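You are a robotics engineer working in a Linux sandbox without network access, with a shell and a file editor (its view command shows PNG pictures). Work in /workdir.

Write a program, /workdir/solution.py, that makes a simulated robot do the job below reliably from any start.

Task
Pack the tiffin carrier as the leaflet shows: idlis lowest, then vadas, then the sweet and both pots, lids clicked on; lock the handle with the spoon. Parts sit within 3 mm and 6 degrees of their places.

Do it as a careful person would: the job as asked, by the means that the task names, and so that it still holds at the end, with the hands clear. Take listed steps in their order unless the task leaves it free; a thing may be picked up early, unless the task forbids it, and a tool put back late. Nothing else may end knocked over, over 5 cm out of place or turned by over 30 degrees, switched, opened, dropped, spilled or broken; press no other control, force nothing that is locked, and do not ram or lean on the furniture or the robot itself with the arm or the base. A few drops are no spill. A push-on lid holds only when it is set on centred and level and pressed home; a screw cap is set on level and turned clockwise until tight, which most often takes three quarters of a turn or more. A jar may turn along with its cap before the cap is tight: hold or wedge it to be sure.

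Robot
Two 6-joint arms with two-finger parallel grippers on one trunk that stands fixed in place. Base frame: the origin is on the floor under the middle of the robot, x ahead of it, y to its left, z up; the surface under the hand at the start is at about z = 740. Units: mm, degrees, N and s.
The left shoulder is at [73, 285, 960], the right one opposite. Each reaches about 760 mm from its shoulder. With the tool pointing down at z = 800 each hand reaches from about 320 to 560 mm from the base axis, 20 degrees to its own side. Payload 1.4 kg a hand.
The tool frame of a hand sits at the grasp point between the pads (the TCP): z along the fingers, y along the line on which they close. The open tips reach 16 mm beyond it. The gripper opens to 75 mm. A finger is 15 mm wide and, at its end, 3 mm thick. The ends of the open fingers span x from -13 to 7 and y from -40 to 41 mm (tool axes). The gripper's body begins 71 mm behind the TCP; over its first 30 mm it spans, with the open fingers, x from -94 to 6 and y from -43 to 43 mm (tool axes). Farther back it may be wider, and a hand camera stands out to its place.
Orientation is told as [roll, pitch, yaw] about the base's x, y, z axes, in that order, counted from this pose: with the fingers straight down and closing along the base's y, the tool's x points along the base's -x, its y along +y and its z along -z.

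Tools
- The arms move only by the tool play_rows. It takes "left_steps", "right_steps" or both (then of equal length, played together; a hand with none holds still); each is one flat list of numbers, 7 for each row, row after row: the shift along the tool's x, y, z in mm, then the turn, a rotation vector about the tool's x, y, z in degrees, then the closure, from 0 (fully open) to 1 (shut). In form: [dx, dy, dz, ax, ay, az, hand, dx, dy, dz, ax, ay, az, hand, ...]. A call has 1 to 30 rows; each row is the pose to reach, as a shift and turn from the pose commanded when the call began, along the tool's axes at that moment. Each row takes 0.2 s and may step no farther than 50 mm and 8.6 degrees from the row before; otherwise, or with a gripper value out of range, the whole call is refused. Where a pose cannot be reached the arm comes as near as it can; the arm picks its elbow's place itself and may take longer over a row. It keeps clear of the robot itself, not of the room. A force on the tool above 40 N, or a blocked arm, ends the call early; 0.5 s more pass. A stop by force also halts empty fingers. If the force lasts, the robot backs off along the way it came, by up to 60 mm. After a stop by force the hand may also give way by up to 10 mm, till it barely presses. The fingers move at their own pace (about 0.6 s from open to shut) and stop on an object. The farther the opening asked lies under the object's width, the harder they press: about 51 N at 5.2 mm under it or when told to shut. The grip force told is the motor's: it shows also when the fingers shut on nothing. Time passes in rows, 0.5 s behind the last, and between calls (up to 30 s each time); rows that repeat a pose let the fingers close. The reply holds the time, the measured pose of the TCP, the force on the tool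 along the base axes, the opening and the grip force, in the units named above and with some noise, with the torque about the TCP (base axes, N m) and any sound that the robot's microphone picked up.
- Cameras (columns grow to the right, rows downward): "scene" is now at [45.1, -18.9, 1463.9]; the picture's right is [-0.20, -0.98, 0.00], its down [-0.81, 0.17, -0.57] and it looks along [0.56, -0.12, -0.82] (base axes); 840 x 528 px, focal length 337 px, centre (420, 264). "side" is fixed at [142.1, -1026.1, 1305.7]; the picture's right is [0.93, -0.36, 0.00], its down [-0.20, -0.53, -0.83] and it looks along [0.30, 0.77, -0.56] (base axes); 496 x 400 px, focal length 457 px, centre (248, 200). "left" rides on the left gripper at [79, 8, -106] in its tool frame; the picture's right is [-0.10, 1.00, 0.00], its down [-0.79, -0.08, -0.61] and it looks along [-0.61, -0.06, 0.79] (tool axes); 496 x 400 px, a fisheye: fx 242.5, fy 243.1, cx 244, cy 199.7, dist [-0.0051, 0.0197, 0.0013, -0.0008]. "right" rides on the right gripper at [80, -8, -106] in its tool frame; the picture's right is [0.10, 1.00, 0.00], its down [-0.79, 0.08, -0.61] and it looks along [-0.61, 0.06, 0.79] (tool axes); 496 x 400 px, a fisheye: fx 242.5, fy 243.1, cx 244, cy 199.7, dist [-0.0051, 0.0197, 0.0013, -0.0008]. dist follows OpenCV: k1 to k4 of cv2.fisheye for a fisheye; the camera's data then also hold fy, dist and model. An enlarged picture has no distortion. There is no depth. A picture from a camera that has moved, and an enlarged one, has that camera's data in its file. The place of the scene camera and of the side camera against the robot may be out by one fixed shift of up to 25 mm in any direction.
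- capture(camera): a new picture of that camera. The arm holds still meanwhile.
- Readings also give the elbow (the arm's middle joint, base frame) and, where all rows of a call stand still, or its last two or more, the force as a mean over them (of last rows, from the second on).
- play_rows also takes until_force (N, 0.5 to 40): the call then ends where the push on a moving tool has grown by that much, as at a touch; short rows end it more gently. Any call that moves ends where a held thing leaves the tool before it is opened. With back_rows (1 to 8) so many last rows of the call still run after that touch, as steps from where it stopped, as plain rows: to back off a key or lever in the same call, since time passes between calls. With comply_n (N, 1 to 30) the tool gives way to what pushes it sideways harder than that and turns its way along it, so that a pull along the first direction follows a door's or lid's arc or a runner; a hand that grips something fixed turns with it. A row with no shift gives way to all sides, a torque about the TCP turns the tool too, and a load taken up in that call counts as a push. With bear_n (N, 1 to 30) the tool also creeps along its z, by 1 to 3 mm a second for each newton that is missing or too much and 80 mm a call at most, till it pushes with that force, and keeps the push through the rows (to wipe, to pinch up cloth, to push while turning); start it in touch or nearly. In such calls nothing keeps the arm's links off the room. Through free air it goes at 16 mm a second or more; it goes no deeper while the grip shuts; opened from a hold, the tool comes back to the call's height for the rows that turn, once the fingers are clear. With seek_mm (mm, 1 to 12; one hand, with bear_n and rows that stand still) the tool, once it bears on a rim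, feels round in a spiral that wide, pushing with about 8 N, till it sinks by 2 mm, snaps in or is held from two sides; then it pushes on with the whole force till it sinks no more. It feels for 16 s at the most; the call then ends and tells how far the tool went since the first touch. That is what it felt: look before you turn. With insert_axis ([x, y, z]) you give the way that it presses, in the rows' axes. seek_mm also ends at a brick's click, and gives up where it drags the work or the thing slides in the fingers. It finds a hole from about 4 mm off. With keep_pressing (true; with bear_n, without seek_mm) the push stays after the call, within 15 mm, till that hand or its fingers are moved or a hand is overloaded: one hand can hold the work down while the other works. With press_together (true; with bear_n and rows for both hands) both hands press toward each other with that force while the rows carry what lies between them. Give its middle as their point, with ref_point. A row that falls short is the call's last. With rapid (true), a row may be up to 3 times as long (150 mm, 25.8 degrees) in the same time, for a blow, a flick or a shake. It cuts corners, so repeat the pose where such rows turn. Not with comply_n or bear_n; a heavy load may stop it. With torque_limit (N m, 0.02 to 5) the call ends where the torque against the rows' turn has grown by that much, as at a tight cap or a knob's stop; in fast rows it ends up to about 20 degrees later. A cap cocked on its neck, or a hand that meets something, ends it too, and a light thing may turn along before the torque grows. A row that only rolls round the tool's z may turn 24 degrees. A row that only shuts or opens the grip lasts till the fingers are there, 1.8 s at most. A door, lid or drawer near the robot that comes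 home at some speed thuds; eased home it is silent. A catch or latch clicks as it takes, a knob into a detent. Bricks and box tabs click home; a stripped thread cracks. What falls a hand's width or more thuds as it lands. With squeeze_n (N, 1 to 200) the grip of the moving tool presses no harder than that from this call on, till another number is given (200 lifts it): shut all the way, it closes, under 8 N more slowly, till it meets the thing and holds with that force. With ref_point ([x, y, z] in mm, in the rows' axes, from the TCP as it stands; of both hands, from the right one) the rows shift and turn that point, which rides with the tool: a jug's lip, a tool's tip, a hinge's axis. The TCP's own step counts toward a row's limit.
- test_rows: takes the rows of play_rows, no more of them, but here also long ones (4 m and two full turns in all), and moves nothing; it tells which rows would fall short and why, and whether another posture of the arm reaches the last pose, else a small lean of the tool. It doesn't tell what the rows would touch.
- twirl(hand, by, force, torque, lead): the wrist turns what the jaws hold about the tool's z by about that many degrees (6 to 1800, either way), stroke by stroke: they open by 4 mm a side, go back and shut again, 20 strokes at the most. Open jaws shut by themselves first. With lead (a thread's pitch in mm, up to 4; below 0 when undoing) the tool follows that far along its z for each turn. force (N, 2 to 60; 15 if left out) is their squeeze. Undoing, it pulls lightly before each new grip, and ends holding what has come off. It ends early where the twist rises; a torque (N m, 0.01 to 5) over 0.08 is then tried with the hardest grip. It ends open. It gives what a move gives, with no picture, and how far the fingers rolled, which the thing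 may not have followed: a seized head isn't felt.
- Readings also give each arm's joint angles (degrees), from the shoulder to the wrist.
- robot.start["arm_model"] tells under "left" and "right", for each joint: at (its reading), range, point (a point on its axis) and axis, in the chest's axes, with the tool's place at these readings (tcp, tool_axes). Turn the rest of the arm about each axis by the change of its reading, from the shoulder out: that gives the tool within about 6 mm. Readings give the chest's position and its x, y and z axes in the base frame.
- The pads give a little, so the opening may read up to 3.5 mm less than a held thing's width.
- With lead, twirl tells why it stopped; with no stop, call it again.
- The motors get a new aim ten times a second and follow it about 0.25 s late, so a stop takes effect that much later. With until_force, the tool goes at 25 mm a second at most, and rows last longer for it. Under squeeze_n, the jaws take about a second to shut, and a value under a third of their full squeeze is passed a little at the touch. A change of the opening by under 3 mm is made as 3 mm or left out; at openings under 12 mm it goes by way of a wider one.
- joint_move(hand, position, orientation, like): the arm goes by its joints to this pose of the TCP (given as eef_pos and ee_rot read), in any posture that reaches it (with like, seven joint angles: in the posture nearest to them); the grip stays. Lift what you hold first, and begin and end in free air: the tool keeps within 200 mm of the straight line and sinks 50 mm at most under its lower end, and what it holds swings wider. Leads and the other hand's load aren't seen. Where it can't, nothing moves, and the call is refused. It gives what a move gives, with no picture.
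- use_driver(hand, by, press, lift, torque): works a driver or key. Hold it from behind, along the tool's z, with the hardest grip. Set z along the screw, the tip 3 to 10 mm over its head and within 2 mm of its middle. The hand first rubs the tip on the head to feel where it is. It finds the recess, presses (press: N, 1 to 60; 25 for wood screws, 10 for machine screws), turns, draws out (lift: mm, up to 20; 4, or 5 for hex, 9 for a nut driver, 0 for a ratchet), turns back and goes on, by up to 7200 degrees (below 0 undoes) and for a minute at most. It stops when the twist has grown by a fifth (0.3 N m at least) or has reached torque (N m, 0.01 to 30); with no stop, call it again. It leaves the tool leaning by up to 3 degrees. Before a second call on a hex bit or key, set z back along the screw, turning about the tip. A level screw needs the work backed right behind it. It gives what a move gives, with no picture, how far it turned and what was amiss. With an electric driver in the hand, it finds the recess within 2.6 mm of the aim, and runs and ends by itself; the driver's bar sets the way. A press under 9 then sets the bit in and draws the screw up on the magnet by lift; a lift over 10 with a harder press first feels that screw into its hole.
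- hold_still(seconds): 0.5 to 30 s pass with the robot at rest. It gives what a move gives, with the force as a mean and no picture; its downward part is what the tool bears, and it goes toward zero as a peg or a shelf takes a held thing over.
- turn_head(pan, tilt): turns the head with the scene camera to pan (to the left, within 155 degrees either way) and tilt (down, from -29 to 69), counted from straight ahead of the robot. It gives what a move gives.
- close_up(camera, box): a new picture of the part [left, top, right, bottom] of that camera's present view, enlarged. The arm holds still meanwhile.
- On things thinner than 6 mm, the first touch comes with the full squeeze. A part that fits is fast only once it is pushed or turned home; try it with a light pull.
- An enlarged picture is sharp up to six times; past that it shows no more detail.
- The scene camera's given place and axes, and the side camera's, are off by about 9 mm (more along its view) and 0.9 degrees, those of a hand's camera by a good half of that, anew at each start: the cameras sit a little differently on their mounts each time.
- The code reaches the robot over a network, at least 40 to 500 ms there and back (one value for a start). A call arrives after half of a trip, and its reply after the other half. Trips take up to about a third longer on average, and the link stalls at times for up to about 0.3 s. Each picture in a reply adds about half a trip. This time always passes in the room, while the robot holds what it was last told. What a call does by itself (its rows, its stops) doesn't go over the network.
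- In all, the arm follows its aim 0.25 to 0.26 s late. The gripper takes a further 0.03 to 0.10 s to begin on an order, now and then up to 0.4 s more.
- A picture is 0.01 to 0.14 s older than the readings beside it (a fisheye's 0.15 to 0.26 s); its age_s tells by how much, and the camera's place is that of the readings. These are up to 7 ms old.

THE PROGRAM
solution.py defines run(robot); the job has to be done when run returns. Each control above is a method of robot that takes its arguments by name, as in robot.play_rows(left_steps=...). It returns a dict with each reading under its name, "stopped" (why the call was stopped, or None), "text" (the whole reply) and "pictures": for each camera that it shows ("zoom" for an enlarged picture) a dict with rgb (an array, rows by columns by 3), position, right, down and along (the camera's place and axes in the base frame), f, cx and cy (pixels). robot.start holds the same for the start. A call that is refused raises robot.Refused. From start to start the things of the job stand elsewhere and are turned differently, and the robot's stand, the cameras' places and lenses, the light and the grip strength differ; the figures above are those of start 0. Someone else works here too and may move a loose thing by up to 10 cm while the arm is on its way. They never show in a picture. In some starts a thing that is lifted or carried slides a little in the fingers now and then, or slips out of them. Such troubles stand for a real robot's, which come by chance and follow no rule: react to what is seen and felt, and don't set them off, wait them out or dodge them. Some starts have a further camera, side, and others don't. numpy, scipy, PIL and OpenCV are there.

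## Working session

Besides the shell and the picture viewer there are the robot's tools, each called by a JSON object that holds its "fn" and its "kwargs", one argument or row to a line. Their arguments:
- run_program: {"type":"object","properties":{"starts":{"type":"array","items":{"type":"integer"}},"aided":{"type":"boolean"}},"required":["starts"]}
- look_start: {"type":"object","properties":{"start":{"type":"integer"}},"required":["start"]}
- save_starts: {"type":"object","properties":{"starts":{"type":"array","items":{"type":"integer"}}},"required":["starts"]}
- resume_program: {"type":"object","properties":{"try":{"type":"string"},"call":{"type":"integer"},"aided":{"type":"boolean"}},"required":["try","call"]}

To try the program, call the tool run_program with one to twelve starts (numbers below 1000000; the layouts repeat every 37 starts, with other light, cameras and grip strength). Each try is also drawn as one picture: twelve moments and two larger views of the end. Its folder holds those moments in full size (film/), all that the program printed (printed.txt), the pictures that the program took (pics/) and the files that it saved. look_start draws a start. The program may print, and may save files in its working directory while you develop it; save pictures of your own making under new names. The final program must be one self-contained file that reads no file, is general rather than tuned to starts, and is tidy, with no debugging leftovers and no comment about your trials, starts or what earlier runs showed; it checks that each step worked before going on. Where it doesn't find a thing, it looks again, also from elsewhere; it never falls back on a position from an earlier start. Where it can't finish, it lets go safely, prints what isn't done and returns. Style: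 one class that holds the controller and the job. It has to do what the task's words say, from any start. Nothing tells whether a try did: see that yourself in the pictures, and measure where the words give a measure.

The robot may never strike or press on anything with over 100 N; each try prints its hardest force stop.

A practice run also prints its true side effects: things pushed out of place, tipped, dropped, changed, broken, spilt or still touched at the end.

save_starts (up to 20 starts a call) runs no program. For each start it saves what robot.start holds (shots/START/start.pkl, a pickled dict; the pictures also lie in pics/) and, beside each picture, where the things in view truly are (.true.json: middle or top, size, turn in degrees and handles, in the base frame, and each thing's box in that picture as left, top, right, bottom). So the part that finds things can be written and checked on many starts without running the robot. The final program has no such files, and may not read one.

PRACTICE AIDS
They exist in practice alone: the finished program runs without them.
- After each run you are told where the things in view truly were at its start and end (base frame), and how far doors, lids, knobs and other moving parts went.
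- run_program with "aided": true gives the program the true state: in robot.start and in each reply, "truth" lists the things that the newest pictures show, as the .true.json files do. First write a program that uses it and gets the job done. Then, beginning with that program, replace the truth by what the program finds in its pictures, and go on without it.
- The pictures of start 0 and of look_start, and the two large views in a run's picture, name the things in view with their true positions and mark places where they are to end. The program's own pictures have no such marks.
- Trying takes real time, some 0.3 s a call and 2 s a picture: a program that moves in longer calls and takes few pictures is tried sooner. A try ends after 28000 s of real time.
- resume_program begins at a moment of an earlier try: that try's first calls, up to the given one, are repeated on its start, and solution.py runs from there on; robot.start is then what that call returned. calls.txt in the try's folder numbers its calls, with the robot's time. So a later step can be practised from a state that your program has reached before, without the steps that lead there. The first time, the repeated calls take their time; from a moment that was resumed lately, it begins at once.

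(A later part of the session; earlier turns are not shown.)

```bash
cd /workdir; wc -l src/*.py; cat src/g_control.py
```

```text
   194 src/a_geometry.py
   142 src/b_shapes.py
   155 src/c_parts.py
   160 src/d_match.py
    98 src/e_survey.py
   124 src/f_world.py
   356 src/g_control.py
   230 src/h_look.py
   333 src/i_carry.py
   716 src/j_job.py
  2508 total


# ---------------------------------------------------------------- the robot and its job

class Trouble(Exception):
    """A step did not work."""


def raised(T, height):
    return shifted(T, height * UP)


def strayed(A, B):
    """How far two poses are apart, in millimetres or degrees."""
    way = to_vector(inverse(A) @ B)
    return max(np.linalg.norm(way[:3]), np.linalg.norm(way[3:]))


def turns_of(shape):
    """The turns after which a shape looks the same."""
    return [pose(yaw=yaw) for yaw in np.arange(0, 360, shape.period or 10)]


class TiffinPacker:
    PARKED = {"left": [70, 255, 50, 0, 16, 0], "right": [-85, 255, 50, 0, 16, 0]}
    HEAD_POSES = ((-15, 55), (-38, 58), (8, 58))
    FREE, ROOMY, LIGHT, TRIES = 1e3, 19.0, 9.0, 5

    def __init__(self, robot):
        self.robot, self.world, self.things, self.disregarded = robot, Estimate(), [], set()
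        self.arms, self.cameras, self.lenses, self.mounts, self.command = {}, {}, {}, {}, {}
        self.held = dict.fromkeys(HANDS)
        self.closure = dict.fromkeys(HANDS, 0.0)
        self.lead, self.bare_lead, self.grips = dict.fromkeys(HANDS, np.zeros(6)), {}, {}
        self.fields = DistanceField(FINGER, 1.5), DistanceField(PALM + CAMERA_ARM, 3.0)
        self.reply, self.view, self.tins, self.reserved = robot.start, None, [], []
        self.frame = self.frame_place = self.current = self.fallen = self.confirmed = None
        self.snapped, self.adrift, self.tried, self.homes, self.allowances = False, set(), [], {}, {}
        for hand in HANDS:
            shoulder = self.world.add(Body(pose(SHOULDER[hand])), [10, 5, 5, 0.5, 0.8, 0.2])
            self.arms[hand] = self.world.add(Arm(shoulder), np.r_[Arm.OFFSET, Arm.PLAY])
            self.lenses[hand], self.command[hand] = robot.start["pictures"][hand], self.reading(hand)
            self.mounts[hand] = inverse(self.reading(hand)) @ camera_pose(self.lenses[hand])
            self.cameras[hand] = self.world.add(Body(self.mounts[hand], self.arms[hand]), [6, 6, 6, 0.45, 0.45, 0.45])
        self.cameras["scene"] = self.world.add(Body(np.eye(4)), np.ones(6))
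        self.take_in(robot.start)

    # ------------------------------------------------------------ moving

    def reading(self, hand):
        R = Rotation.from_euler("xyz", self.reply[hand + "_ee_rot"], degrees=True).as_matrix()
        return pose(self.reply[hand + "_eef_pos"], R @ TOOL_DOWN)

    def take_in(self, reply):
        self.reply = reply
        self.snapped |= "snap" in reply["text"]
        for hand, arm in self.arms.items():
            self.world.move_arm(arm, joints_for(shifted(self.reading(hand), -SHOULDER[hand])))
            arm.gap = reply[hand + "_finger_gap"]

    def joints(self, hand, T):
        """What the joints read when the tool truly is at T."""
        arm = self.arms[hand]
        return joints_for(inverse(arm.parent.pose) @ T) - arm.offsets

    def can_reach(self, hand, *poses):
        return all(joint_margin(self.joints(hand, T)) > -1.5 for T in poses)

    def well_within_reach(self, hand, T):
        return self.can_reach(hand, shifted(T, 15 * unit((T[:3, 3] - SHOULDER[hand]) * [1, 1, 0])))

    def eased(self, hand, T, overrun=0.0):
        """A pose as it is or, if the arm is too short for it, with the tool leant outward and at last drawn in."""
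        for step in range(100):
            q = self.joints(hand, T)
            if q[2] > JOINT_LOW[2] - overrun and q[3] < JOINT_HIGH[3] + overrun:
                break
            leant = pose(T[:3, 3], turn(2, q[0]) @ turn(1, -0.2) @ turn(2, -q[0]) @ T[:3, :3])
            T = leant if step < 35 or q[2] > JOINT_LOW[2] - overrun else shifted(T, -along(q[0]))
        return T

    def play(self, hand, path, shake=False, **options):
        """Moves the tool through true poses, a row for each; returns whether it ran to the end.

        A dying shake at the end frees the joints from their friction. What the tool is then still
        short by is sag, and the command leads by that from there on.
        """
        lead, aims, path = self.lead[hand], [self.command[hand]], [self.eased(hand, T) for T in path]
        led = [pose(T[:3, 3] + lead[:3], from_vector(lead)[:3, :3] @ T[:3, :3]) for T in path]
        joints = [self.joints(hand, self.eased(hand, T, OVERRUN - 1)) for T in led]
        for q in joints + (list(joints[-1] + SHAKE) if shake else []):
            aim, last = shifted(arm_chain(np.clip(q, JOINT_LOW - OVERRUN, JOINT_HIGH + OVERRUN))[0], SHOULDER[hand]), aims[-1]
            count = steps_between(last, aim, 45, 8)
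            aims += [blend(last, aim, (i + 1) / count) for i in range(count)]
        if not self.send(hand, aims[1:], options):
            return False
        if shake:
            T, arm = path[-1], self.arms[hand]
            short = np.r_[T[:3, 3] - arm.position, to_vector(T @ inverse(arm.pose))[3:]]
            self.lead[hand] = np.clip(lead + 0.6 * np.clip(short, -3, 3), -LEAD_LIMIT, LEAD_LIMIT)
        return True

    def send(self, hand, aims, options, alarms=0):
        """Plays commanded poses, as many in one call as it takes."""
        while aims:
            count = 30 if steps_between(self.command[hand], aims[:30][-1], self.FREE, 60) == 1 else 20
            rows = [np.r_[to_vector(inverse(self.command[hand]) @ aim), self.closure[hand]] for aim in aims[:count]]
            self.take_in(self.robot.play_rows(**{hand + "_steps": np.ravel(rows).tolist()}, **options))
            stopped = self.reply["stopped"]
            if not stopped:
                self.command[hand] = aims[len(rows) - 1]
            elif "row's line" in stopped:
                line = [blend(A, B, share) for A, B in pairwise([self.command[hand]] + aims[:count])
                        for share in np.linspace(0, 1, 12)]
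                self.command[hand] = min(line, key=lambda T: np.linalg.norm(T[:3, 3] - self.reply[hand + "_eef_pos"]))
            else:
                self.command[hand] = self.reading(hand)
            if stopped and "left the tool" in stopped:
                self.take_in(self.robot.hold_still(seconds=1))
            self.check_hold(hand)
            if stopped:
                self.adrift.add(hand)
                if "left the tool" not in stopped or alarms > 2:
                    return False
                nearest = np.argmin([strayed(self.command[hand], aim) for aim in aims[:count]])
                return self.send(hand, aims[nearest:], options, alarms + 1)
            aims = aims[count:]
        return True

    def anchor(self, hand):
        """After a stop the commanded pose is known only roughly; a joint move on the spot sets it outright."""
        here, reply = self.reading(hand), self.reply
        self.adrift.discard(hand)
        with suppress(self.robot.Refused):
            self.take_in(self.robot.joint_move(hand=hand, position=reply[hand + "_eef_pos"], orientation=reply[hand + "_ee_rot"],
                                               like=reply[hand + "_joint angles"]))
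        self.note("anchor", to_vector(inverse(here) @ self.command[hand]), to_vector(inverse(here) @ self.reading(hand)))
        self.command[hand] = here

    def check_hold(self, hand):
        thing = self.held[hand]
        if thing is not None and self.arms[hand].gap < thing.shape.least_gap:
            self.let_go(hand)
            self.fallen = hand, thing
            raise Trouble(f"the {thing.kind} slipped out of the fingers")

    def glide(self, hand, T, step=12.0, **options):
        """Moves in a straight line, by so many millimetres a row."""
        start = self.arms[hand].pose
        count = steps_between(start, T, step, 4)
        return self.play(hand, [blend(start, T, (i + 1) / count) for i in range(count)], **options)

    def miss(self, hand, T):
        """How far the tool is from a pose, in millimetres and degrees; height counts less."""
        arm = self.arms[hand]
        askew = to_vector(inverse(arm.pose) @ self.eased(hand, T))[3:]
        return np.linalg.norm(np.r_[(T[:3, 3] - arm.position) * [1, 1, 0.6], askew])

    def reach(self, hand, T, within=1.0, step=8.0, tries=3):
        """Goes straight to a pose and comes to rest there; returns how far off it is in the end."""
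        lead = self.lead[hand]
        for _ in range(tries):
            if self.miss(hand, T) < within or not self.glide(hand, T, step, shake=True):
                break
        if self.miss(hand, T) > max(within, 4):
            self.lead[hand] = lead
        return self.miss(hand, T)

    def feel(self, hand, T, step=5.0):
        """Goes straight to a pose, giving up at a firm touch; returns whether it got there."""
        for _ in range(3):
            miss = self.miss(hand, T)
            if miss < 4 or self.glide(hand, T, step, until_force=7):
                break
            if self.miss(hand, T) > miss - 2.5:
                return False
        return self.reach(hand, T, 2.5, tries=4) < 4.5

    def set_gap(self, hand, gap, squeeze_n=200):
        """Works the fingers while the arm's command stays as it is."""
        self.closure[hand] = float(np.clip(1 - gap / FULL_GAP, 0, 1))
        self.send(hand, [self.command[hand]] * 2, {"squeeze_n": squeeze_n})

    def let_go(self, hand):
        thing, self.held[hand] = self.held[hand], None
        if thing is not None:
            self.world.attach(thing, None)
            self.lead[hand] = self.bare_lead[hand]

    # ------------------------------------------------------------ keeping clear

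    def links(self, hand, q):
        """Balls that cover the forearm and the wrist: their middles and radii."""
        arm = self.arms[hand]
        _, (_, _, elbow, pitch, wrist, _), axes = arm_chain(q + arm.offsets)
        middles = np.vstack([np.linspace(elbow, pitch, 7), wrist, wrist + 65 * axes[4]])
        return moved(arm.parent.pose, middles), np.array([50] * 7 + [42, 45])

    def things_skin(self, without=(), near=None):
        """Points on the things that stand about."""
        points = np.vstack([np.zeros((0, 3))] + [
            moved(thing.pose, thing.shape.skin) for thing in self.things if thing not in without
            and thing not in self.held.values() and thing not in self.disregarded])
        return points if near is None else points[np.linalg.norm((points - near)[:, :2], axis=1) < 330]

    def obstacles(self, hand):
        """Points on all that the hand must not touch, the other arm and its load included."""
        other = HANDS[hand == "left"]
        middles, radii = self.links(other, self.arms[other].read)
        load = self.held[other]
        return np.vstack([self.things_skin(), (middles[:, None] + radii[:, None, None] * BALL).reshape(-1, 3),
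                          moved(self.arms[other].pose, GRIPPER_SKIN)] + ([moved(load.pose, load.shape.skin)] if load else []))

    def clearance(self, hand, T, gap, points, own=None, floor=-np.inf, slack=None):
        """The least room round the arm in mm, with nearness to a joint's stop and to the trunk counted in.

        own are points that only the fingers may touch. Stops early once the room is under floor.
        With slack, stops and trunk count only where they are reached, give or take that.
        """
        q = self.joints(hand, T)
        corners = moved(T, gripper_corners(gap))
        heights = corners[:, 2] - TABLE
        leeway = min(3 * (joint_margin(q) - 1), np.hypot(*(corners - SHOULDER[hand])[:, :2].T).min() - 100,
                     (np.c_[corners[:, 0], np.abs(corners[:, 1]), corners[:, 2]] - STAND).max(1).min())
        room = min(leeway if slack is None else 10 * (leeway + slack), 30 * heights[:48].min(), heights[48:].min() - 2)
        if room <= max(floor, 0):
            return room
        local = moved(inverse(T), points)
        room = min(room, self.fields[0].nearest(np.c_[local[:, 0], np.abs(local[:, 1]) - gap / 2, local[:, 2]]))
        if room <= floor:
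            return room
        if own is not None:
            points, local = np.vstack([points, own]), np.vstack([local, moved(inverse(T), own)])
        middles, radii = self.links(hand, q)
        tall = points[points[:, 2] > (middles[:, 2] - radii).min() - 30][::2]
        return min(room, self.fields[1].nearest(local) - 1,
                   (cdist(middles, tall).min(1, initial=self.FREE) - radii).min())

    def room_along(self, hand, poses, gap, points, own=None, floor=-np.inf):
        room = np.inf
        for T in poses:
            room = min(room, self.clearance(hand, T, gap, points, own, floor))
            if room <= floor:
                break
        return room

    def room_for(self, hand):
        """A function that tells the room round a hand and its load at a pose."""
        arm, load, points = self.arms[hand], self.held[hand], self.obstacles(hand)
        tree, slack = cKDTree(points), 4 + max(0, -3 * (joint_margin(arm.read) - 1))

        def room(T):
            free = self.clearance(hand, T, arm.gap, points, slack=slack)
            if load is None or free < 0:
                return free
            skin = moved(T @ load.local, load.shape.skin[::1 + len(load.shape.skin) // 200])
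            return min(free, tree.query(skin, distance_upper_bound=40)[0].min() - 1, skin[:, 2].min() - TABLE)
        return room

    def way_out(self, hand, T, room):
        """The best straight way from a pose to one with room round it, as poses 10 mm apart."""
        level, first, options = np.array([1, 1, 0]), room(T), []
        backward = unit(T[:3, 0] * level), unit((SHOULDER[hand] - T[:3, 3]) * level)
        for way in [UP] + [unit(UP + share * back) for share in (0.35, 0.9, 2.5) for back in backward]:
            path, rooms = [T], [first]
            while len(path) < 22 and min(first, 0) - 1 < rooms[-1] < self.ROOMY:
                path.append(shifted(T, 10 * len(path) * way))
                rooms.append(room(path[-1]))
            count = np.argmax(rooms) + 1
            least = min(rooms[1:count] or [first])
            options.append((min(least, first, 12) + 0.4 * min(max(rooms), self.ROOMY) - 0.03 * count, path[:count]))
            if rooms[-1] >= self.ROOMY and least > min(first, 12) - 1:
                break
        return max(options, key=lambda option: option[0])[1]

    def route(self, hand, ends, is_clear):
        """A short clear way between two poses, as poses about 20 mm or 5 degrees apart; None if there is none.

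        It leads over poses above the ends, and over more and more that are drawn round the straight way.
        """
        shoulder, random = self.arms[hand].parent.position, np.random.default_rng(0)
        nodes = start, end = [to_polar(shifted(T, -shoulder)) for T in ends]
        place = lambda v: shifted(from_polar(v), shoulder)

        def leg(i, j):
            a, b = nodes[i], nodes[j]
            count = max(steps_between(from_polar(a), from_polar(b), 20, 5), int(np.abs(b - a)[[0, 3]].max() / 5))
            return [place(v) for v in np.linspace(a, b, count + 1)[1:]]

        @cache
        def is_open(i, j):
            poses = leg(i, j)
            return all(is_clear(T) for T in poses[1::3] + poses[::3] + poses[2::3])

        blocked = []
        for spread in (0, 0.5, 1, 1.5):
            trials = np.array([np.r_[v[:2], v[2] + rise, v[3:]] for v in (start, end) for rise in (40, 80, 130, 190)])
            if spread:
                trials = start + np.outer(random.uniform(-0.4, 1.4, 90).clip(0, 1), end - start)
                trials += spread * random.normal(size=trials.shape) * [12, 70, 40, 15, 10, 8]
                trials[:, 2] += random.uniform(0, 1, len(trials)) * np.maximum(70 - trials[:, 2], 0)
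            nodes = nodes + [v for v in trials if is_clear(place(v))]
            lengths = cdist(*[np.array(nodes) * [6, 1, 1, 3, 3, 3]] * 2) ** (1 + spread / 3) + 30
            for _ in range(120):
                lengths[tuple(np.array(blocked, int).reshape(-1, 2).T)] = np.inf
                total, onward = dijkstra(np.maximum(lengths, lengths.T), indices=1, return_predecessors=True)
                if np.isinf(total[0]):
                    break
                legs = [(0, onward[0])]
                while legs[-1][1] != 1:
                    legs.append((legs[-1][1], onward[legs[-1][1]]))
                shut = next((pair for pair in legs if not is_open(*pair)), None)
                if shut is None:
                    return [T for pair in legs for T in leg(*pair)]
                blocked.append(shut)
        return None

    def travel(self, hand, goal, enter=True):
        """Goes to a pose by a way that keeps the hand and its load clear of everything.

        Tight places are left and entered slowly and in a straight line; without enter it stops before that.
        """
        arm, load, room, goal = self.arms[hand], self.held[hand], self.room_for(hand), self.eased(hand, goal)
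        out, into = self.way_out(hand, arm.pose, room), self.way_out(hand, goal, room)[::-1]

        def lowest(T):
            return min(T[2, 3] - 15, np.inf if load is None else (T @ load.local)[2, 3]) - TABLE

        def is_clear(share, T):
            away = np.linalg.norm(ends[:, :3] - T[:3, 3], axis=1)
            return (lowest(T) > share * min(62, (ends[:, 4] - 3 + 0.4 * away).min())
                    and room(T) > share * min(22, (0.7 * ends[:, 3] + 0.1 * away).min()))

        ends = np.array([np.r_[T[:3, 3], room(T), lowest(T)] for T in (out[-1], into[0])])
        for share in (1, 0.6, 0.3):
            middle = self.route(hand, (out[-1], into[0]), partial(is_clear, share))
            if middle is not None:
                break
        else:
            raise Trouble(f"no clear way for the {hand} arm")
        if hand in self.adrift:
            self.play(hand, out[1:] + out[-1:], shake=True)
            self.anchor(hand)
            out = out[-1:]
        path = out[1:] + [blend(out[-1], middle[0], 0.4)] + middle[:-1] + [blend(([out[-1]] + middle)[-2], into[0], 0.6)]
        if not self.play(hand, path + into[:1] + (into if enter else into[:1])):
            raise Trouble(f"the {hand} arm was stopped on its way")

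    def park(self, hand):
        parked = shifted(from_polar(self.PARKED[hand]), SHOULDER[hand])
        if self.miss(hand, parked) > 45:
            self.travel(hand, parked)

    def make_way(self, hand):
        """Takes the other arm out of this one's room."""
        self.park(HANDS[hand == "left"])
```

```bash
cd /workdir; cat src/h_look.py src/i_carry.py
```

```text
    # ------------------------------------------------------------ looking

    def picture(self, camera, centre=None, half=0.0):
        """A picture for which the camera stood still."""
        for _ in range(3):
            lens = self.snapshot(camera, centre, half)
            if camera not in HANDS or np.abs(to_vector(inverse(camera_pose(lens)) @ self.reading(camera) @ self.mounts[camera])
                                             / [4, 4, 4, 0.45, 0.45, 0.45]).max() < 1:
                break
            self.note("moving", camera)
            self.send(camera, [self.command[camera]] * 2, {})
        return smoothed(lens)

    def snapshot(self, camera, centre, half):
        """A whole picture, or one enlarged to half millimetres round a point."""
        if centre is None:
            return self.robot.capture(camera=camera)["pictures"][camera]
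        whole, point = self.lenses[camera], moved(inverse(self.cameras[camera].pose), centre)
        size = np.array(whole["rgb"].shape[1::-1], float)
        reach = np.clip(half * whole["f"] / np.linalg.norm(point), size[1] / 12, 0.36 * size[1])
        reach = reach * np.array([size[0] / size[1] if camera == "scene" else 1, 1])
        middle = np.clip(project(whole, point)[0], reach + 1, size - reach - 1)
        return self.robot.close_up(camera=camera, box=np.r_[middle - reach, middle + reach].tolist())["pictures"]["zoom"]

    def screens(self, camera):
        """The solids that can hide things, in a camera's axes."""
        into = inverse(self.cameras[camera].pose)
        planes = [moved_planes(into @ arm.pose, gripper_planes(arm.gap)) for arm in self.arms.values()]
        planes += [moved_planes(into @ thing.pose, thing.shape.planes) for thing in self.things
                   if thing not in self.disregarded and np.linalg.norm(thing.position - self.cameras[camera].position) < (
                       2000 if camera == "scene" else 520)]
        return np.concatenate(planes)

    def measure(self, camera, lens, body, shape, screens, least=0.42):
        """Matches one shape in a picture and takes in the result, if it is convincing.

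        Where a thing fits poorly, tries whether it has been nudged or has slid in the fingers.
        """
        eye = self.cameras[camera]

        def attempt():
            fit = match(lens, shape, inverse(eye.pose) @ body.pose, self.world.spread(body, eye), screens)
            return fit if fit and fit.line.share > 0.22 and fit.score > least and fit.surprise < 36 else None

        best = attempt()
        if body.kind and (best is None or best.score < 0.62 or best.surprise > 14):
            known, held = self.world.covariance.copy(), body in self.held.values()
            slide = 2.5 if body.parent in self.tins else 6
            self.world.loosen(self.frame if body in self.tins else body,
                              [3, 3, 6, 4, 4, 5] if held else [slide, slide, 0.2, 0.1, 0.1, 5])
            wider = attempt()
            if (wider and wider.line.share > 0.6 * held
                    and wider.score > (max(best.score + 0.08 * (best.surprise < 14), 0.5) if best else 0.55)):
                best = wider
            else:
                self.world.covariance = known
        if best:
            self.world.update(body, eye, best.change, best.information)
        return best

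    def look(self, camera, things, centre=None, half=0.0, least=0.42):
        """Takes a picture and measures these things in it, in turn; returns those that were found."""
        lens, screens = self.picture(camera, centre, half), self.screens(camera)
        return [thing for thing in things if self.measure(camera, lens, thing, thing.shape, screens, least)]

    def look_at(self, camera, thing, least=0.42):
        """Looks closely at one thing; returns whether it is there."""
        middle = moved(thing.pose, 0.5 * thing.shape.height * UP)
        doubt = np.sqrt(np.trace(self.world.spread(thing, self.cameras[camera])[:3, :3]))
        half = np.hypot(thing.shape.radius, 0.5 * thing.shape.height) + 22 + 2 * doubt
        lens, screens = self.picture(camera, middle, half), self.screens(camera)
        if not self.measure(camera, lens, thing, thing.shape, screens, least):
            return False
        if thing.shape.spun and thing.parent is None:
            yaw, gain = best_turn(lens, thing.shape, inverse(self.cameras[camera].pose) @ thing.pose)
            if abs(yaw) > 5 and gain > 0.06:
                self.world.rename(thing, pose(yaw=yaw))
                self.world.loosen(thing, [2, 2, 0, 0, 0, 3])
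                self.measure(camera, lens, thing, thing.shape, screens)
        return True

    def loose(self, *kinds):
        """The things of these kinds that are not yet packed."""
        return [thing for thing in self.things if thing.kind in kinds and thing.parent is None]

    def rest_on(self, thing, support, height, within=0.3):
        """Takes in that a thing stands level at this height on the table (None) or on another thing."""
        local = thing.pose if support is None else inverse(support.pose) @ thing.pose
        self.world.constrain(thing, support, pose(np.r_[local[:2, 3], height], yaw=heading(local[:, 0])),
                             [self.FREE, self.FREE, within, within / 2, within / 2, self.FREE])

    def turn_head(self, pan, tilt):
        self.take_in(self.robot.turn_head(pan=pan, tilt=tilt))
        self.lenses["scene"] = self.picture("scene")
        self.world.put(self.cameras["scene"], camera_pose(self.lenses["scene"]), [14, 14, 14, 0.8, 0.8, 0.8])

    def sightings(self, kinds):
        """Finds things of these kinds on the table, each place once, the surest first: kind, pose, picture."""
        eye = self.cameras["scene"].pose
        self.view = PlanView(self.picture("scene"), eye)
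        zooms, trials = [], []
        for kind in kinds:
            shape = SHAPES[kind]
            spare = 5 - shape.count if kind in ("tin", "lid", "frame") else 3 * (kind in ("handle", "spoon"))
            for score, T in self.view.candidates(shape.mark, shape.count + spare):
                if not shape.grips:
                    trials.append((2 + score, kind, T, None))
                    continue
                T = raised(T, {"spoon": 11, "idli": 4, "vada": 4}.get(kind, 0))
                middle = moved(T, shape.mark.height * UP)
                zoom = next((lens for at, lens in zooms if np.linalg.norm(project(lens, moved(inverse(eye), middle))
                                                                        - at) < 120), None)
                if zoom is None:
                    zoom = self.picture("scene", middle, 200)
                    zooms.append((project(zoom, moved(inverse(eye), middle)), zoom))
                fit, T = recognise(zoom, eye, shape, T)
                if fit > 0.4 and not (self.tins and np.linalg.norm((T[:3, 3] - self.frame.position)[:2]) < 75):
                    trials.append((fit + 0.3 * score, kind, T, zoom))
        found = []
        for _, kind, T, zoom in sorted(trials, key=lambda trial: -trial[0]):
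            room = SHAPES[kind].count - sum(thing.kind == kind and thing.parent is not None for thing in self.things)
            sight = unit(T[:3, 3] + SHAPES[kind].mark.height * UP - eye[:3, 3])
            if sum(kind == other[0] for other in found) < room and all(
                    np.linalg.norm(sight - other[3]) > 0.025 or not (zoom and other[2]) for other in found):
                found.append((kind, T, zoom, sight))
        return [each[:3] for each in found]

    def survey(self, kinds):
        """Brings the list of things up to date with the head camera; returns the things it saw."""
        for hand in HANDS:
            self.park(hand)
        eye, seen = self.cameras["scene"], []
        sightings = self.sightings(kinds)
        apart = lambda thing, T: np.linalg.norm((thing.position - T[:3, 3])[:2])
        for kind, T, zoom in sorted(sightings, key=lambda s: min((apart(t, s[1]) for t in self.loose(s[0])), default=0)):
            known = [thing for thing in self.loose(kind) if thing not in seen]
            thing = min(known, key=lambda thing: apart(thing, T), default=None)
            if thing is None:
                thing = self.world.add(Body(T, kind=kind), np.ones(6))
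                self.things.append(thing)
            seen.append(thing)
            if known and zoom is None:
                continue
            self.world.put(thing, inverse(eye.pose) @ T, [8, 8, 8, 2, 2, 3], eye)
            self.world.attach(thing, None)
            self.stand(thing)
            if zoom is not None:
                self.measure("scene", zoom, thing, thing.shape, ())
        return seen

    def stand(self, thing):
        """Takes in at what height a loose thing stands: on the table, on the tray or on the spoon's rest."""
        height = 0.0
        for below in self.loose("tray", "rest"):
            local = moved(inverse(below.pose), thing.position)
            if below is not thing and (np.abs(local[:2]) < below.shape.footprint[:, :2].max(0)).all():
                height = {"tray": 4.0, "rest": 11.0}[below.kind]
        if thing.kind == "spoon" and not self.loose("rest"):
            height = 11.0
        self.rest_on(thing, None, TABLE + height, 0.6 if height else 0.25)

    def find_all(self):
        """Finds every thing of the job, from other places of the head if need be."""
        kinds = sorted((kind for kind, shape in SHAPES.items() if shape.count), key=lambda kind: bool(SHAPES[kind].grips))
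        for pan, tilt in self.HEAD_POSES:
            self.turn_head(pan, tilt)
            self.survey(kinds)
            missing = [kind for kind in kinds if len(self.loose(kind)) < SHAPES[kind].count]
            if not missing:
                self.frame = self.loose("frame")[0]
                rest = self.world.add(Body(self.loose("spoon")[0].pose @ pose((17, 0, -11)), kind="rest"), np.zeros(6))
                self.things.append(rest)
                return
        raise Trouble("did not find: " + ", ".join(missing))

    def find_again(self, thing):
        alike = ("tin", "lid") if self.tins else ("tin", "lid", "frame")
        kinds = alike if thing.kind in alike else (thing.kind,)
        for attempt, (pan, tilt) in enumerate(self.HEAD_POSES):
            if attempt:
                self.turn_head(pan, tilt)
            if thing in self.survey(kinds):
                return
        raise Trouble(f"lost the {thing.kind}")

    def find_stack(self):
        """Finds the frame with its tins again, should it have been moved."""
        for hand in HANDS:
            self.park(hand)
        top = ([self.tins[-1]] + [thing for thing in self.things if thing.kind == "lid" and thing.parent])[-1]
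        for doubt in (0, 35):
            self.world.loosen(self.frame, [doubt, doubt, 0, 0, 0, 0])
            if self.look_at("scene", top) and self.look_at("scene", self.frame):
                return
        raise Trouble("lost the carrier")

    def viewpoint(self, hand, centre, ways, distances, avoid=np.zeros((0, 3))):
        """The tool pose with most room from which the camera sees a point along one of these ways."""
        points, mount, options = np.vstack([self.obstacles(hand), avoid]), self.cameras[hand].local, []
        azimuth = heading(centre - SHOULDER[hand])
        for way, distance, off_axis, yaw in product(ways, distances, (6, 18), range(-90, 91, 15)):
            sight, across = turn(1, -off_axis) @ UP, along(azimuth + yaw + 90)
            R = Rotation.align_vectors([unit(way), across], [sight, (0, 1, 0)], [np.inf, 1])[0].as_matrix()
            T = pose(centre - distance * unit(way) - R @ mount[:3, 3], R)
            options.append((0.03 * abs(yaw) + 0.02 * distance + 0.01 * strayed(self.arms[hand].pose, T), T))
        best, best_value = None, -np.inf
        for cost, T in sorted(options, key=lambda option: option[0]):
            room = min(self.clearance(hand, T, self.arms[hand].gap, points), 25) if 25 - cost > best_value else 0
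            if room > 8 and room - cost > best_value:
                best, best_value = T, room - cost
        if best is None:
            raise Trouble(f"no place for the {hand} camera to look from")
        return best

    def calibrate(self, hand):
        """Learns how the camera sits on the hand and how far the joints are off their readings."""
        arm, inward = self.arms[hand], -20 if hand == "left" else 10
        self.make_way(hand)
        for i, (swing, yaw, tilt, side) in enumerate(((0, 0, 12, 0), (0, 55, 24, 0), (0, -55, 24, 0), (10, 0, 30, 20))):
            polar = [inward + swing, 340 + 2 * tilt, 35, yaw, tilt, side]
            self.travel(hand, shifted(from_polar(polar), SHOULDER[hand]))
            if i < 3:
                self.set_gap(hand, (18, 45, 72)[i])
                lens = self.picture(hand, moved(arm.pose, [-8, 0, -5]), 30 + 0.8 * arm.gap)
                self.measure(hand, lens, arm, finger_outline(arm.gap), (), least=0.5)
            near = [thing for thing in self.things if thing.shape.grips
                    and np.linalg.norm(thing.position - self.cameras[hand].position) < 520]
            rank = {"tin": 0, "lid": 0, "cap": 1, "laddoo": 1, "frame": 1, "handle": 2}
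            self.look(hand, sorted(near, key=lambda thing: rank.get(thing.kind, 3)))

    # ------------------------------------------------------------ choosing grips and places

    def hover(self, thing, grip):
        """How far above a grip the fingertips are well clear of the thing."""
        return min(thing.shape.height, 60 + grip[2, 3]) - moved(grip, [0, 0, 15])[2] + 24

    def opening(self, thing):
        """How wide the fingers go round a thing; in a tin there is little room."""
        return thing.shape.width + 7 if thing.parent is not None and thing.shape.pinch else thing.shape.opening

    def best_of(self, hand, thing, grip, poses, points, rises, gap):
        """Of these poses of a thing, the one in which a grip has most room: that room and the pose."""
        best = (-5.0, None)
        for T in sorted(poses, key=lambda T: abs(wrap(heading(-(T @ grip)[:, 0]) - heading(T[:3, 3] - SHOULDER[hand])))):
            own = moved(T, thing.shape.skin[::3]) if thing.shape.height > 45 else None
            room = self.room_along(hand, [raised(T @ grip, rises[0])], gap, points, own, best[0])
            if room > best[0]:
                room = min(room, self.room_along(hand, [raised(T @ grip, rise) for rise in rises[1:]], gap, points,
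                                                 None, best[0]))
            if room > best[0]:
                best = (room, T)
            if room > 14:
                break
        return best

    def ways_to_take(self, thing, ways, at=None):
        """Rates hands and grips for a thing as it lies, or as it would lie at another pose."""
        at = thing.pose if at is None else at
        points, rated = self.things_skin([thing], at[:3, 3]), []
        for way in ways:
< truncated lines 262-296 >
... counts most; then an upright hand, whose camera sees more."""
        return (min(way.take_room, 8) + min(way.put_room, 12) + 0.1 * min(way.take_room, way.put_room, 20)
                - 0.03 * abs(lean(way.grip) - 160))

    @staticmethod
    def all_ways(grips, hands=HANDS):
        return [SimpleNamespace(hand=hand, grip=grip) for hand in hands for grip in grips]

    def keep_free(self):
        """Circles on the table that must stay free round the frame: its own, and that of the leaning hand."""
        spot = self.frame_place
        return [] if spot is None else [(spot[:3, 3], 66.0), (moved(spot, [0, -135, 0]), 35.0)]

    def spots(self, thing):
        """Free places on the table for a thing, those with most room round them and nearest to it first."""
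        shape, options = thing.shape, []
        space = self.view.space([other for other in self.things if other is not thing and other not in self.disregarded])
        spine = np.outer(np.linspace(-1, 1, 7), [shape.footprint[:, 0].max() - shape.breadth, 0, 0])
        zones = [] if thing is self.frame else self.keep_free() + self.reserved
        for x, y in product(range(240, 660, 20), range(-600, 440, 20)):
            for yaw in range(0, shape.period or 1, 30) if space([x, y])[0] > shape.breadth + 14 else ():
                T = pose((x, y, TABLE), yaw=yaw)
                room = min([space(moved(T, spine)).min()] + [
                    np.linalg.norm((moved(T, spine) - centre)[:, :2], axis=1).min() - radius
                    for centre, radius in zones]) - shape.breadth
                if room > 14:
                    options.append((min(room, 45) - 0.08 * np.linalg.norm(T[:3, 3] - thing.position), T))
        return [T for _, T in sorted(options, key=lambda option: -option[0])]

    def way_to_table(self, thing, ways, wanted=()):
        """One of these ways, with a free spot for the thing from which one of the wanted ways can take it; or None.

        Where the fingers reach below the thing, it is let go that much above the table.
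        """
        drop = np.clip(0.6 - max(moved(way.grip, gripper_corners(thing.shape.width))[:, 2].min() for way in ways), 0, 15)
        for spot in self.spots(thing):
            if wanted and not any(way.take_room > 8 and self.well_within_reach(way.hand, spot @ way.symmetry @ way.grip)
                                  for way in self.ways_to_take(thing, wanted[:4], spot)):
                continue
            way = max(self.ways_to_put(thing, ways, raised(spot, drop), 40), key=self.merit, default=None)
            if way is not None and way.put_room > 8:
                return way
        return None

    def clear_spot(self, thing, ways, wanted):
        """Moves as few small things as need be, so that there is such a spot."""
        small = [other for other in self.loose("pot", "cap", "laddoo", "handle") if other is not thing]
        self.disregarded |= set(small)
        way = self.way_to_table(thing, ways, wanted)
        for other in small if way else ():
            self.disregarded.remove(other)
            despite = self.way_to_table(thing, ways, wanted)
            if despite is None:
                self.disregarded.add(other)
            way = despite or way
        in_way = [other for other in small if other in self.disregarded]
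        self.disregarded -= set(small)
        if way is None:
            raise Trouble(f"no free spot for the {thing.kind}")
        self.reserved = [(way.place[:3, 3], thing.shape.radius + 25)]
        try:
            for other in in_way:
                self.move_aside(other)
        finally:
            self.reserved = []

    def move_aside(self, thing, wanted=()):
        """Moves a thing to a free spot, from which one of the wanted ways can take it."""
        ways = sorted(self.ways_to_take(thing, self.all_ways(thing.shape.grips)), key=lambda way: -way.take_room)
        if not ways or ways[0].take_room < 3:
            self.pull_nearer(thing)
            return
        ways = [way for way in ways if way.take_room >= min(10, 0.7 * ways[0].take_room)]
        ways = ways[::1 + len(ways) // 10]
        way = self.way_to_table(thing, ways, wanted)
        if way is None and self.reserved:
            raise Trouble(f"no free spot for the {thing.kind}")
        if way is None:
            self.clear_spot(thing, ways, wanted)
        elif self.take(thing, way):
            self.put_on_table(way.hand, way.place)

    def fetch(self, thing, place, rise, hands=HANDS, grips=None):
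        """Takes a thing up in a grip that suits its place, by way of the table if need be.

        Returns the hand, and the turn against its place with which the thing is to be set down.
        """
        for _ in range(7):
            spot = place()
            ways = self.ways_to_put(thing, self.all_ways(grips or thing.shape.grips, hands), spot, rise)
            if ways and thing.shape.pinch and ways[0].put_room < 9:
                firsts = ways[:2] + [way for way in ways[2:] if way.hand != ways[0].hand][:2] + ways[2:8:3]
                ways = sorted(ways + [self.tuned(thing, way, rise) for way in firsts], key=lambda way: -way.put_room)
            if not ways or ways[0].put_room < 1:
                raise Trouble(f"no grip suits the {thing.kind}'s place")
            ways = [way for way in ways if way.put_room >= min(9, 0.75 * ways[0].put_room)]
            tool = lambda way: thing.pose @ way.symmetry @ way.grip
            way = max(self.ways_to_take(thing, ways), default=None,
                      key=lambda way: self.merit(way) - 3 * sum(strayed(tool(way), T) < 8 for T in self.tried))
            if way is None or way.take_room < (3 if thing.parent is None else 1):
                self.move_aside(thing, ways)
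                continue
            self.tried.append(tool(way))
            if self.take(thing, way):
                return way.hand, inverse(spot) @ way.place
        raise Trouble(f"could not take up the {thing.kind}")

    # ------------------------------------------------------------ taking and putting

    def shut_on(self, hand, thing):
        """Shuts the fingers on a thing, on food anew till the grip is light but sure; returns whether they hold it."""
        arm, shape = self.arms[hand], thing.shape
        self.set_gap(hand, 0, squeeze_n=shape.squeeze)
        for again in (1, 2, 3) if shape.squeeze == SOFT else ():
            if 1.6 < self.reply[hand + "_finger_force"] < 7.2 or arm.gap < shape.least_gap:
                break
            self.set_gap(hand, self.opening(thing) + 1.1 * again)
            self.set_gap(hand, 0, squeeze_n=SOFT)
        return shape.least_gap < arm.gap < shape.width + 5

    def sure_of(self, hand, thing):
        """Looks whether a thing that the hand has come to is still there; if not, finds it anew."""
        if self.look_at(hand, thing, 0.3 if thing is self.confirmed else 0.42) or thing.parent is not None:
            return True
        self.find_again(thing)
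        self.confirmed = thing
        return False

    def grasp(self, thing, way):
        """Grips a thing; returns False, knowing anew where it lies, if that did not work."""
        hand, arm = way.hand, self.arms[way.hand]
        self.make_way(hand)
        self.world.rename(thing, way.symmetry)
        planned, rise = thing.pose @ way.grip, self.hover(thing, way.grip)
        goal = lambda height: raised(thing.pose @ way.grip, height)
        self.set_gap(hand, self.opening(thing))
        self.travel(hand, goal(rise))
        if (not self.sure_of(hand, thing) or strayed(goal(0), planned) > 14
                or not self.can_reach(hand, goal(0), goal(20), goal(rise))):
            return False
        self.reach(hand, goal(rise), within=6)
        if self.reach(hand, goal(20), within=2.5) < 6:
            self.look_at(hand, thing)
        if self.reach(hand, goal(20), within=4) > 6 or self.reach(hand, goal(0), 1.2 if thing.shape.pinch else 1.8, step=5) > 4.5:
            raise Trouble(f"something is in the way of the fingers at the {thing.kind}")
        if not self.shut_on(hand, thing):
            self.set_gap(hand, self.opening(thing))
            self.glide(hand, raised(arm.pose, rise))
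            self.world.loosen(thing, [6, 6, 0.2, 0.1, 0.1, 6])
            return False
        self.world.attach(thing, arm)
        self.held[hand], self.grips[hand], self.bare_lead[hand] = thing, way.grip, self.lead[hand]
        self.world.loosen(thing, [1.2, 1.2, 0.6, 1.5, 1.5, 1.5])
        self.world.constrain(arm, thing, way.grip, [self.FREE, 0.5] + [self.FREE] * 4)
        return True

    def take(self, thing, way):
        """Grips a thing and lifts it; one that slides down in the fingers over the table is set back at once."""
        hand, arm, from_table = way.hand, self.arms[way.hand], thing.parent is None
        if not self.grasp(thing, way):
            return False
        height, as_gripped = thing.position[2], thing.local
        self.lift_clear(hand)
        self.look_at_load(hand)
        if not from_table or (arm.pose @ as_gripped)[2, 3] - thing.position[2] < 7.5:
            return True
        self.glide(hand, raised(arm.pose, height - thing.position[2] - 2), step=4)
        self.leave_on_table(hand)
        return False

    def lift_clear(self, hand):
        """Draws the hand straight up; a load between the uprights until it is above what it was set on.

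        The spoon is drawn out of the uprights first.
        """
        arm, load, height = self.arms[hand], self.held[hand], 30.0
        if load and load.kind == "spoon":
            along_frame, beside, above = moved(inverse(self.frame.pose), load.position)
            if np.hypot(beside, above - SPOON_SEAT) < 25 and along_frame < UPRIGHT_X + 20 + SPOON_TIP:
                way = (UPRIGHT_X + 20 + SPOON_TIP - along_frame) * self.frame.pose[:3, 0]
                self.glide(hand, shifted(arm.pose, way), step=4)
        elif load not in (None, self.frame) and np.linalg.norm((load.position - self.frame.position)[:2]) < 60:
            top = TABLE + UPRIGHT_TOP if load.shape.radius > 50 else self.tins[-1].position[2] + TIN_HEIGHT
            height = max(top + 15 - load.position[2], 5)
        self.glide(hand, raised(arm.pose, height), step=6)

    def look_at_load(self, hand):
        """Measures how a thing sits in the fingers, unless the camera has a tin's rim edge-on."""
        thing = self.held[hand]
        if thing.kind != "tin" or lean(thing.local) > 143:
            self.world.loosen(thing, [0.5] * 6)
            self.look_at(hand, thing)

    def tool_for(self, hand, place):
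        """Where the tool has to be for its load to be at a place; food may hang a few degrees askew."""
        load = self.held[hand]
        askew = to_vector(self.grips[hand] @ load.local) * [0, 0, 0, 1, 1, 1] * (load.kind in FOOD)
        return place @ from_vector(askew * 5 / max(np.linalg.norm(askew), 5)) @ inverse(load.local)

    def release(self, hand, rise, extra=6.0):
        """Opens the fingers a little and draws the hand straight up."""
        arm, width = self.arms[hand], self.held[hand].shape.width
        self.let_go(hand)
        self.set_gap(hand, max(arm.gap, width) + extra)
        start = arm.pose
        self.play(hand, [raised(start, height) for height in np.r_[2:13:3, 18:rise:8, rise]])

    def put_on_table(self, hand, place):
        self.travel(hand, raised(self.tool_for(hand, place), 35))
        self.look_at_load(hand)
        self.reach(hand, raised(self.tool_for(hand, place), 7), within=2)
        self.glide(hand, raised(self.tool_for(hand, place), -2.5), step=2)
        self.leave_on_table(hand)

    def leave_on_table(self, hand):
        thing = self.held[hand]
        self.release(hand, self.hover(thing, inverse(thing.local)), 14)
        self.world.loosen(thing, [2, 2, 3, 3, 3, 2])
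        self.stand(thing)
        if not self.look_at(hand, thing):
            self.find_again(thing)

    def pull_nearer(self, thing):
        """Drags a thing that is too far to be gripped toward the nearer shoulder, with the shut fingers laid on it."""
        if thing.kind not in PULLS or thing.parent is not None:
            raise Trouble(f"the {thing.kind} is out of reach")
        radius, height, overhang, press = PULLS[thing.kind]
        hand = min(HANDS, key=lambda hand: np.linalg.norm(thing.position - SHOULDER[hand]))
        outward, points = heading(thing.position - SHOULDER[hand]), self.things_skin([thing], thing.position)
        space, options = self.view.space([other for other in self.things if other is not thing]), []
        section = box((-5.4, 6.5), (-3, 3), (15 - overhang,))

        def touch(way, R):
            corners = section @ R.T
            return pose(thing.position + radius * way + height * UP - np.r_[corners[:, :2].mean(0), corners[:, 2].min()], R)

        for off, length in product(range(-45, 46, 15), (20, 35, 55, 80)):
            way = -along(outward + off)
            if space(thing.position + np.outer(np.linspace(10, length, 8), way)).min() < thing.shape.breadth + 5:
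                continue
            for tilt, roll in product(range(40, 77, 4), (0, 90, -90)):
                R = aimed(outward, tilt) @ turn(2, roll)
                stroke = [shifted(touch(way, R), far * way + up * UP) for far in (0, length) for up in (35, 0)]
                room = self.room_along(hand, stroke, 0, points, floor=2)
                if room > 2:
                    gain = min(length, 2 * thing.shape.radius - 10) * np.cos(off * DEG) - 0.1 * length
                    options.append((gain + 3 * min(room, 12) - 0.2 * abs(off) - 0.1 * abs(roll) - 0.1 * tilt, way, length, R))
        if not options:
            raise Trouble(f"the {thing.kind} is out of reach")
        _, way, length, R = max(options, key=lambda option: option[0])
        self.note("pull", thing.kind, hand, length, wrap(heading(-way) - outward), lean(pose(UP, R)), R[2, 1])
        self.make_way(hand)
        self.set_gap(hand, 0, squeeze_n=10)
        planned = touch(way, R)
        self.travel(hand, raised(planned, 35))
        if not self.sure_of(hand, thing) or strayed(touch(way, R), planned) > 14 or not self.can_reach(hand, touch(way, R)):
            return
        self.reach(hand, raised(touch(way, R), 10), within=2)
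        start = raised(touch(way, R), -press)
        self.glide(hand, start, step=2)
        self.note("pull touch", self.arms[hand].position - touch(way, R)[:3, 3], self.reply[hand + "_wrist_force"])
        self.play(hand, [shifted(start, far * way) for far in np.arange(4, length + 1, 4)])
        self.note("pulled", self.arms[hand].position - touch(way, R)[:3, 3], self.reply[hand + "_wrist_force"])
        self.glide(hand, raised(self.arms[hand].pose, 40), step=6)
        self.world.rename(thing, pose(inverse(thing.pose)[:3, :3] @ (length * way)))
        self.world.loosen(thing, [8, 8, 0, 0, 0, 6])
        if not self.look_at(hand, thing):
            self.find_again(thing)
```

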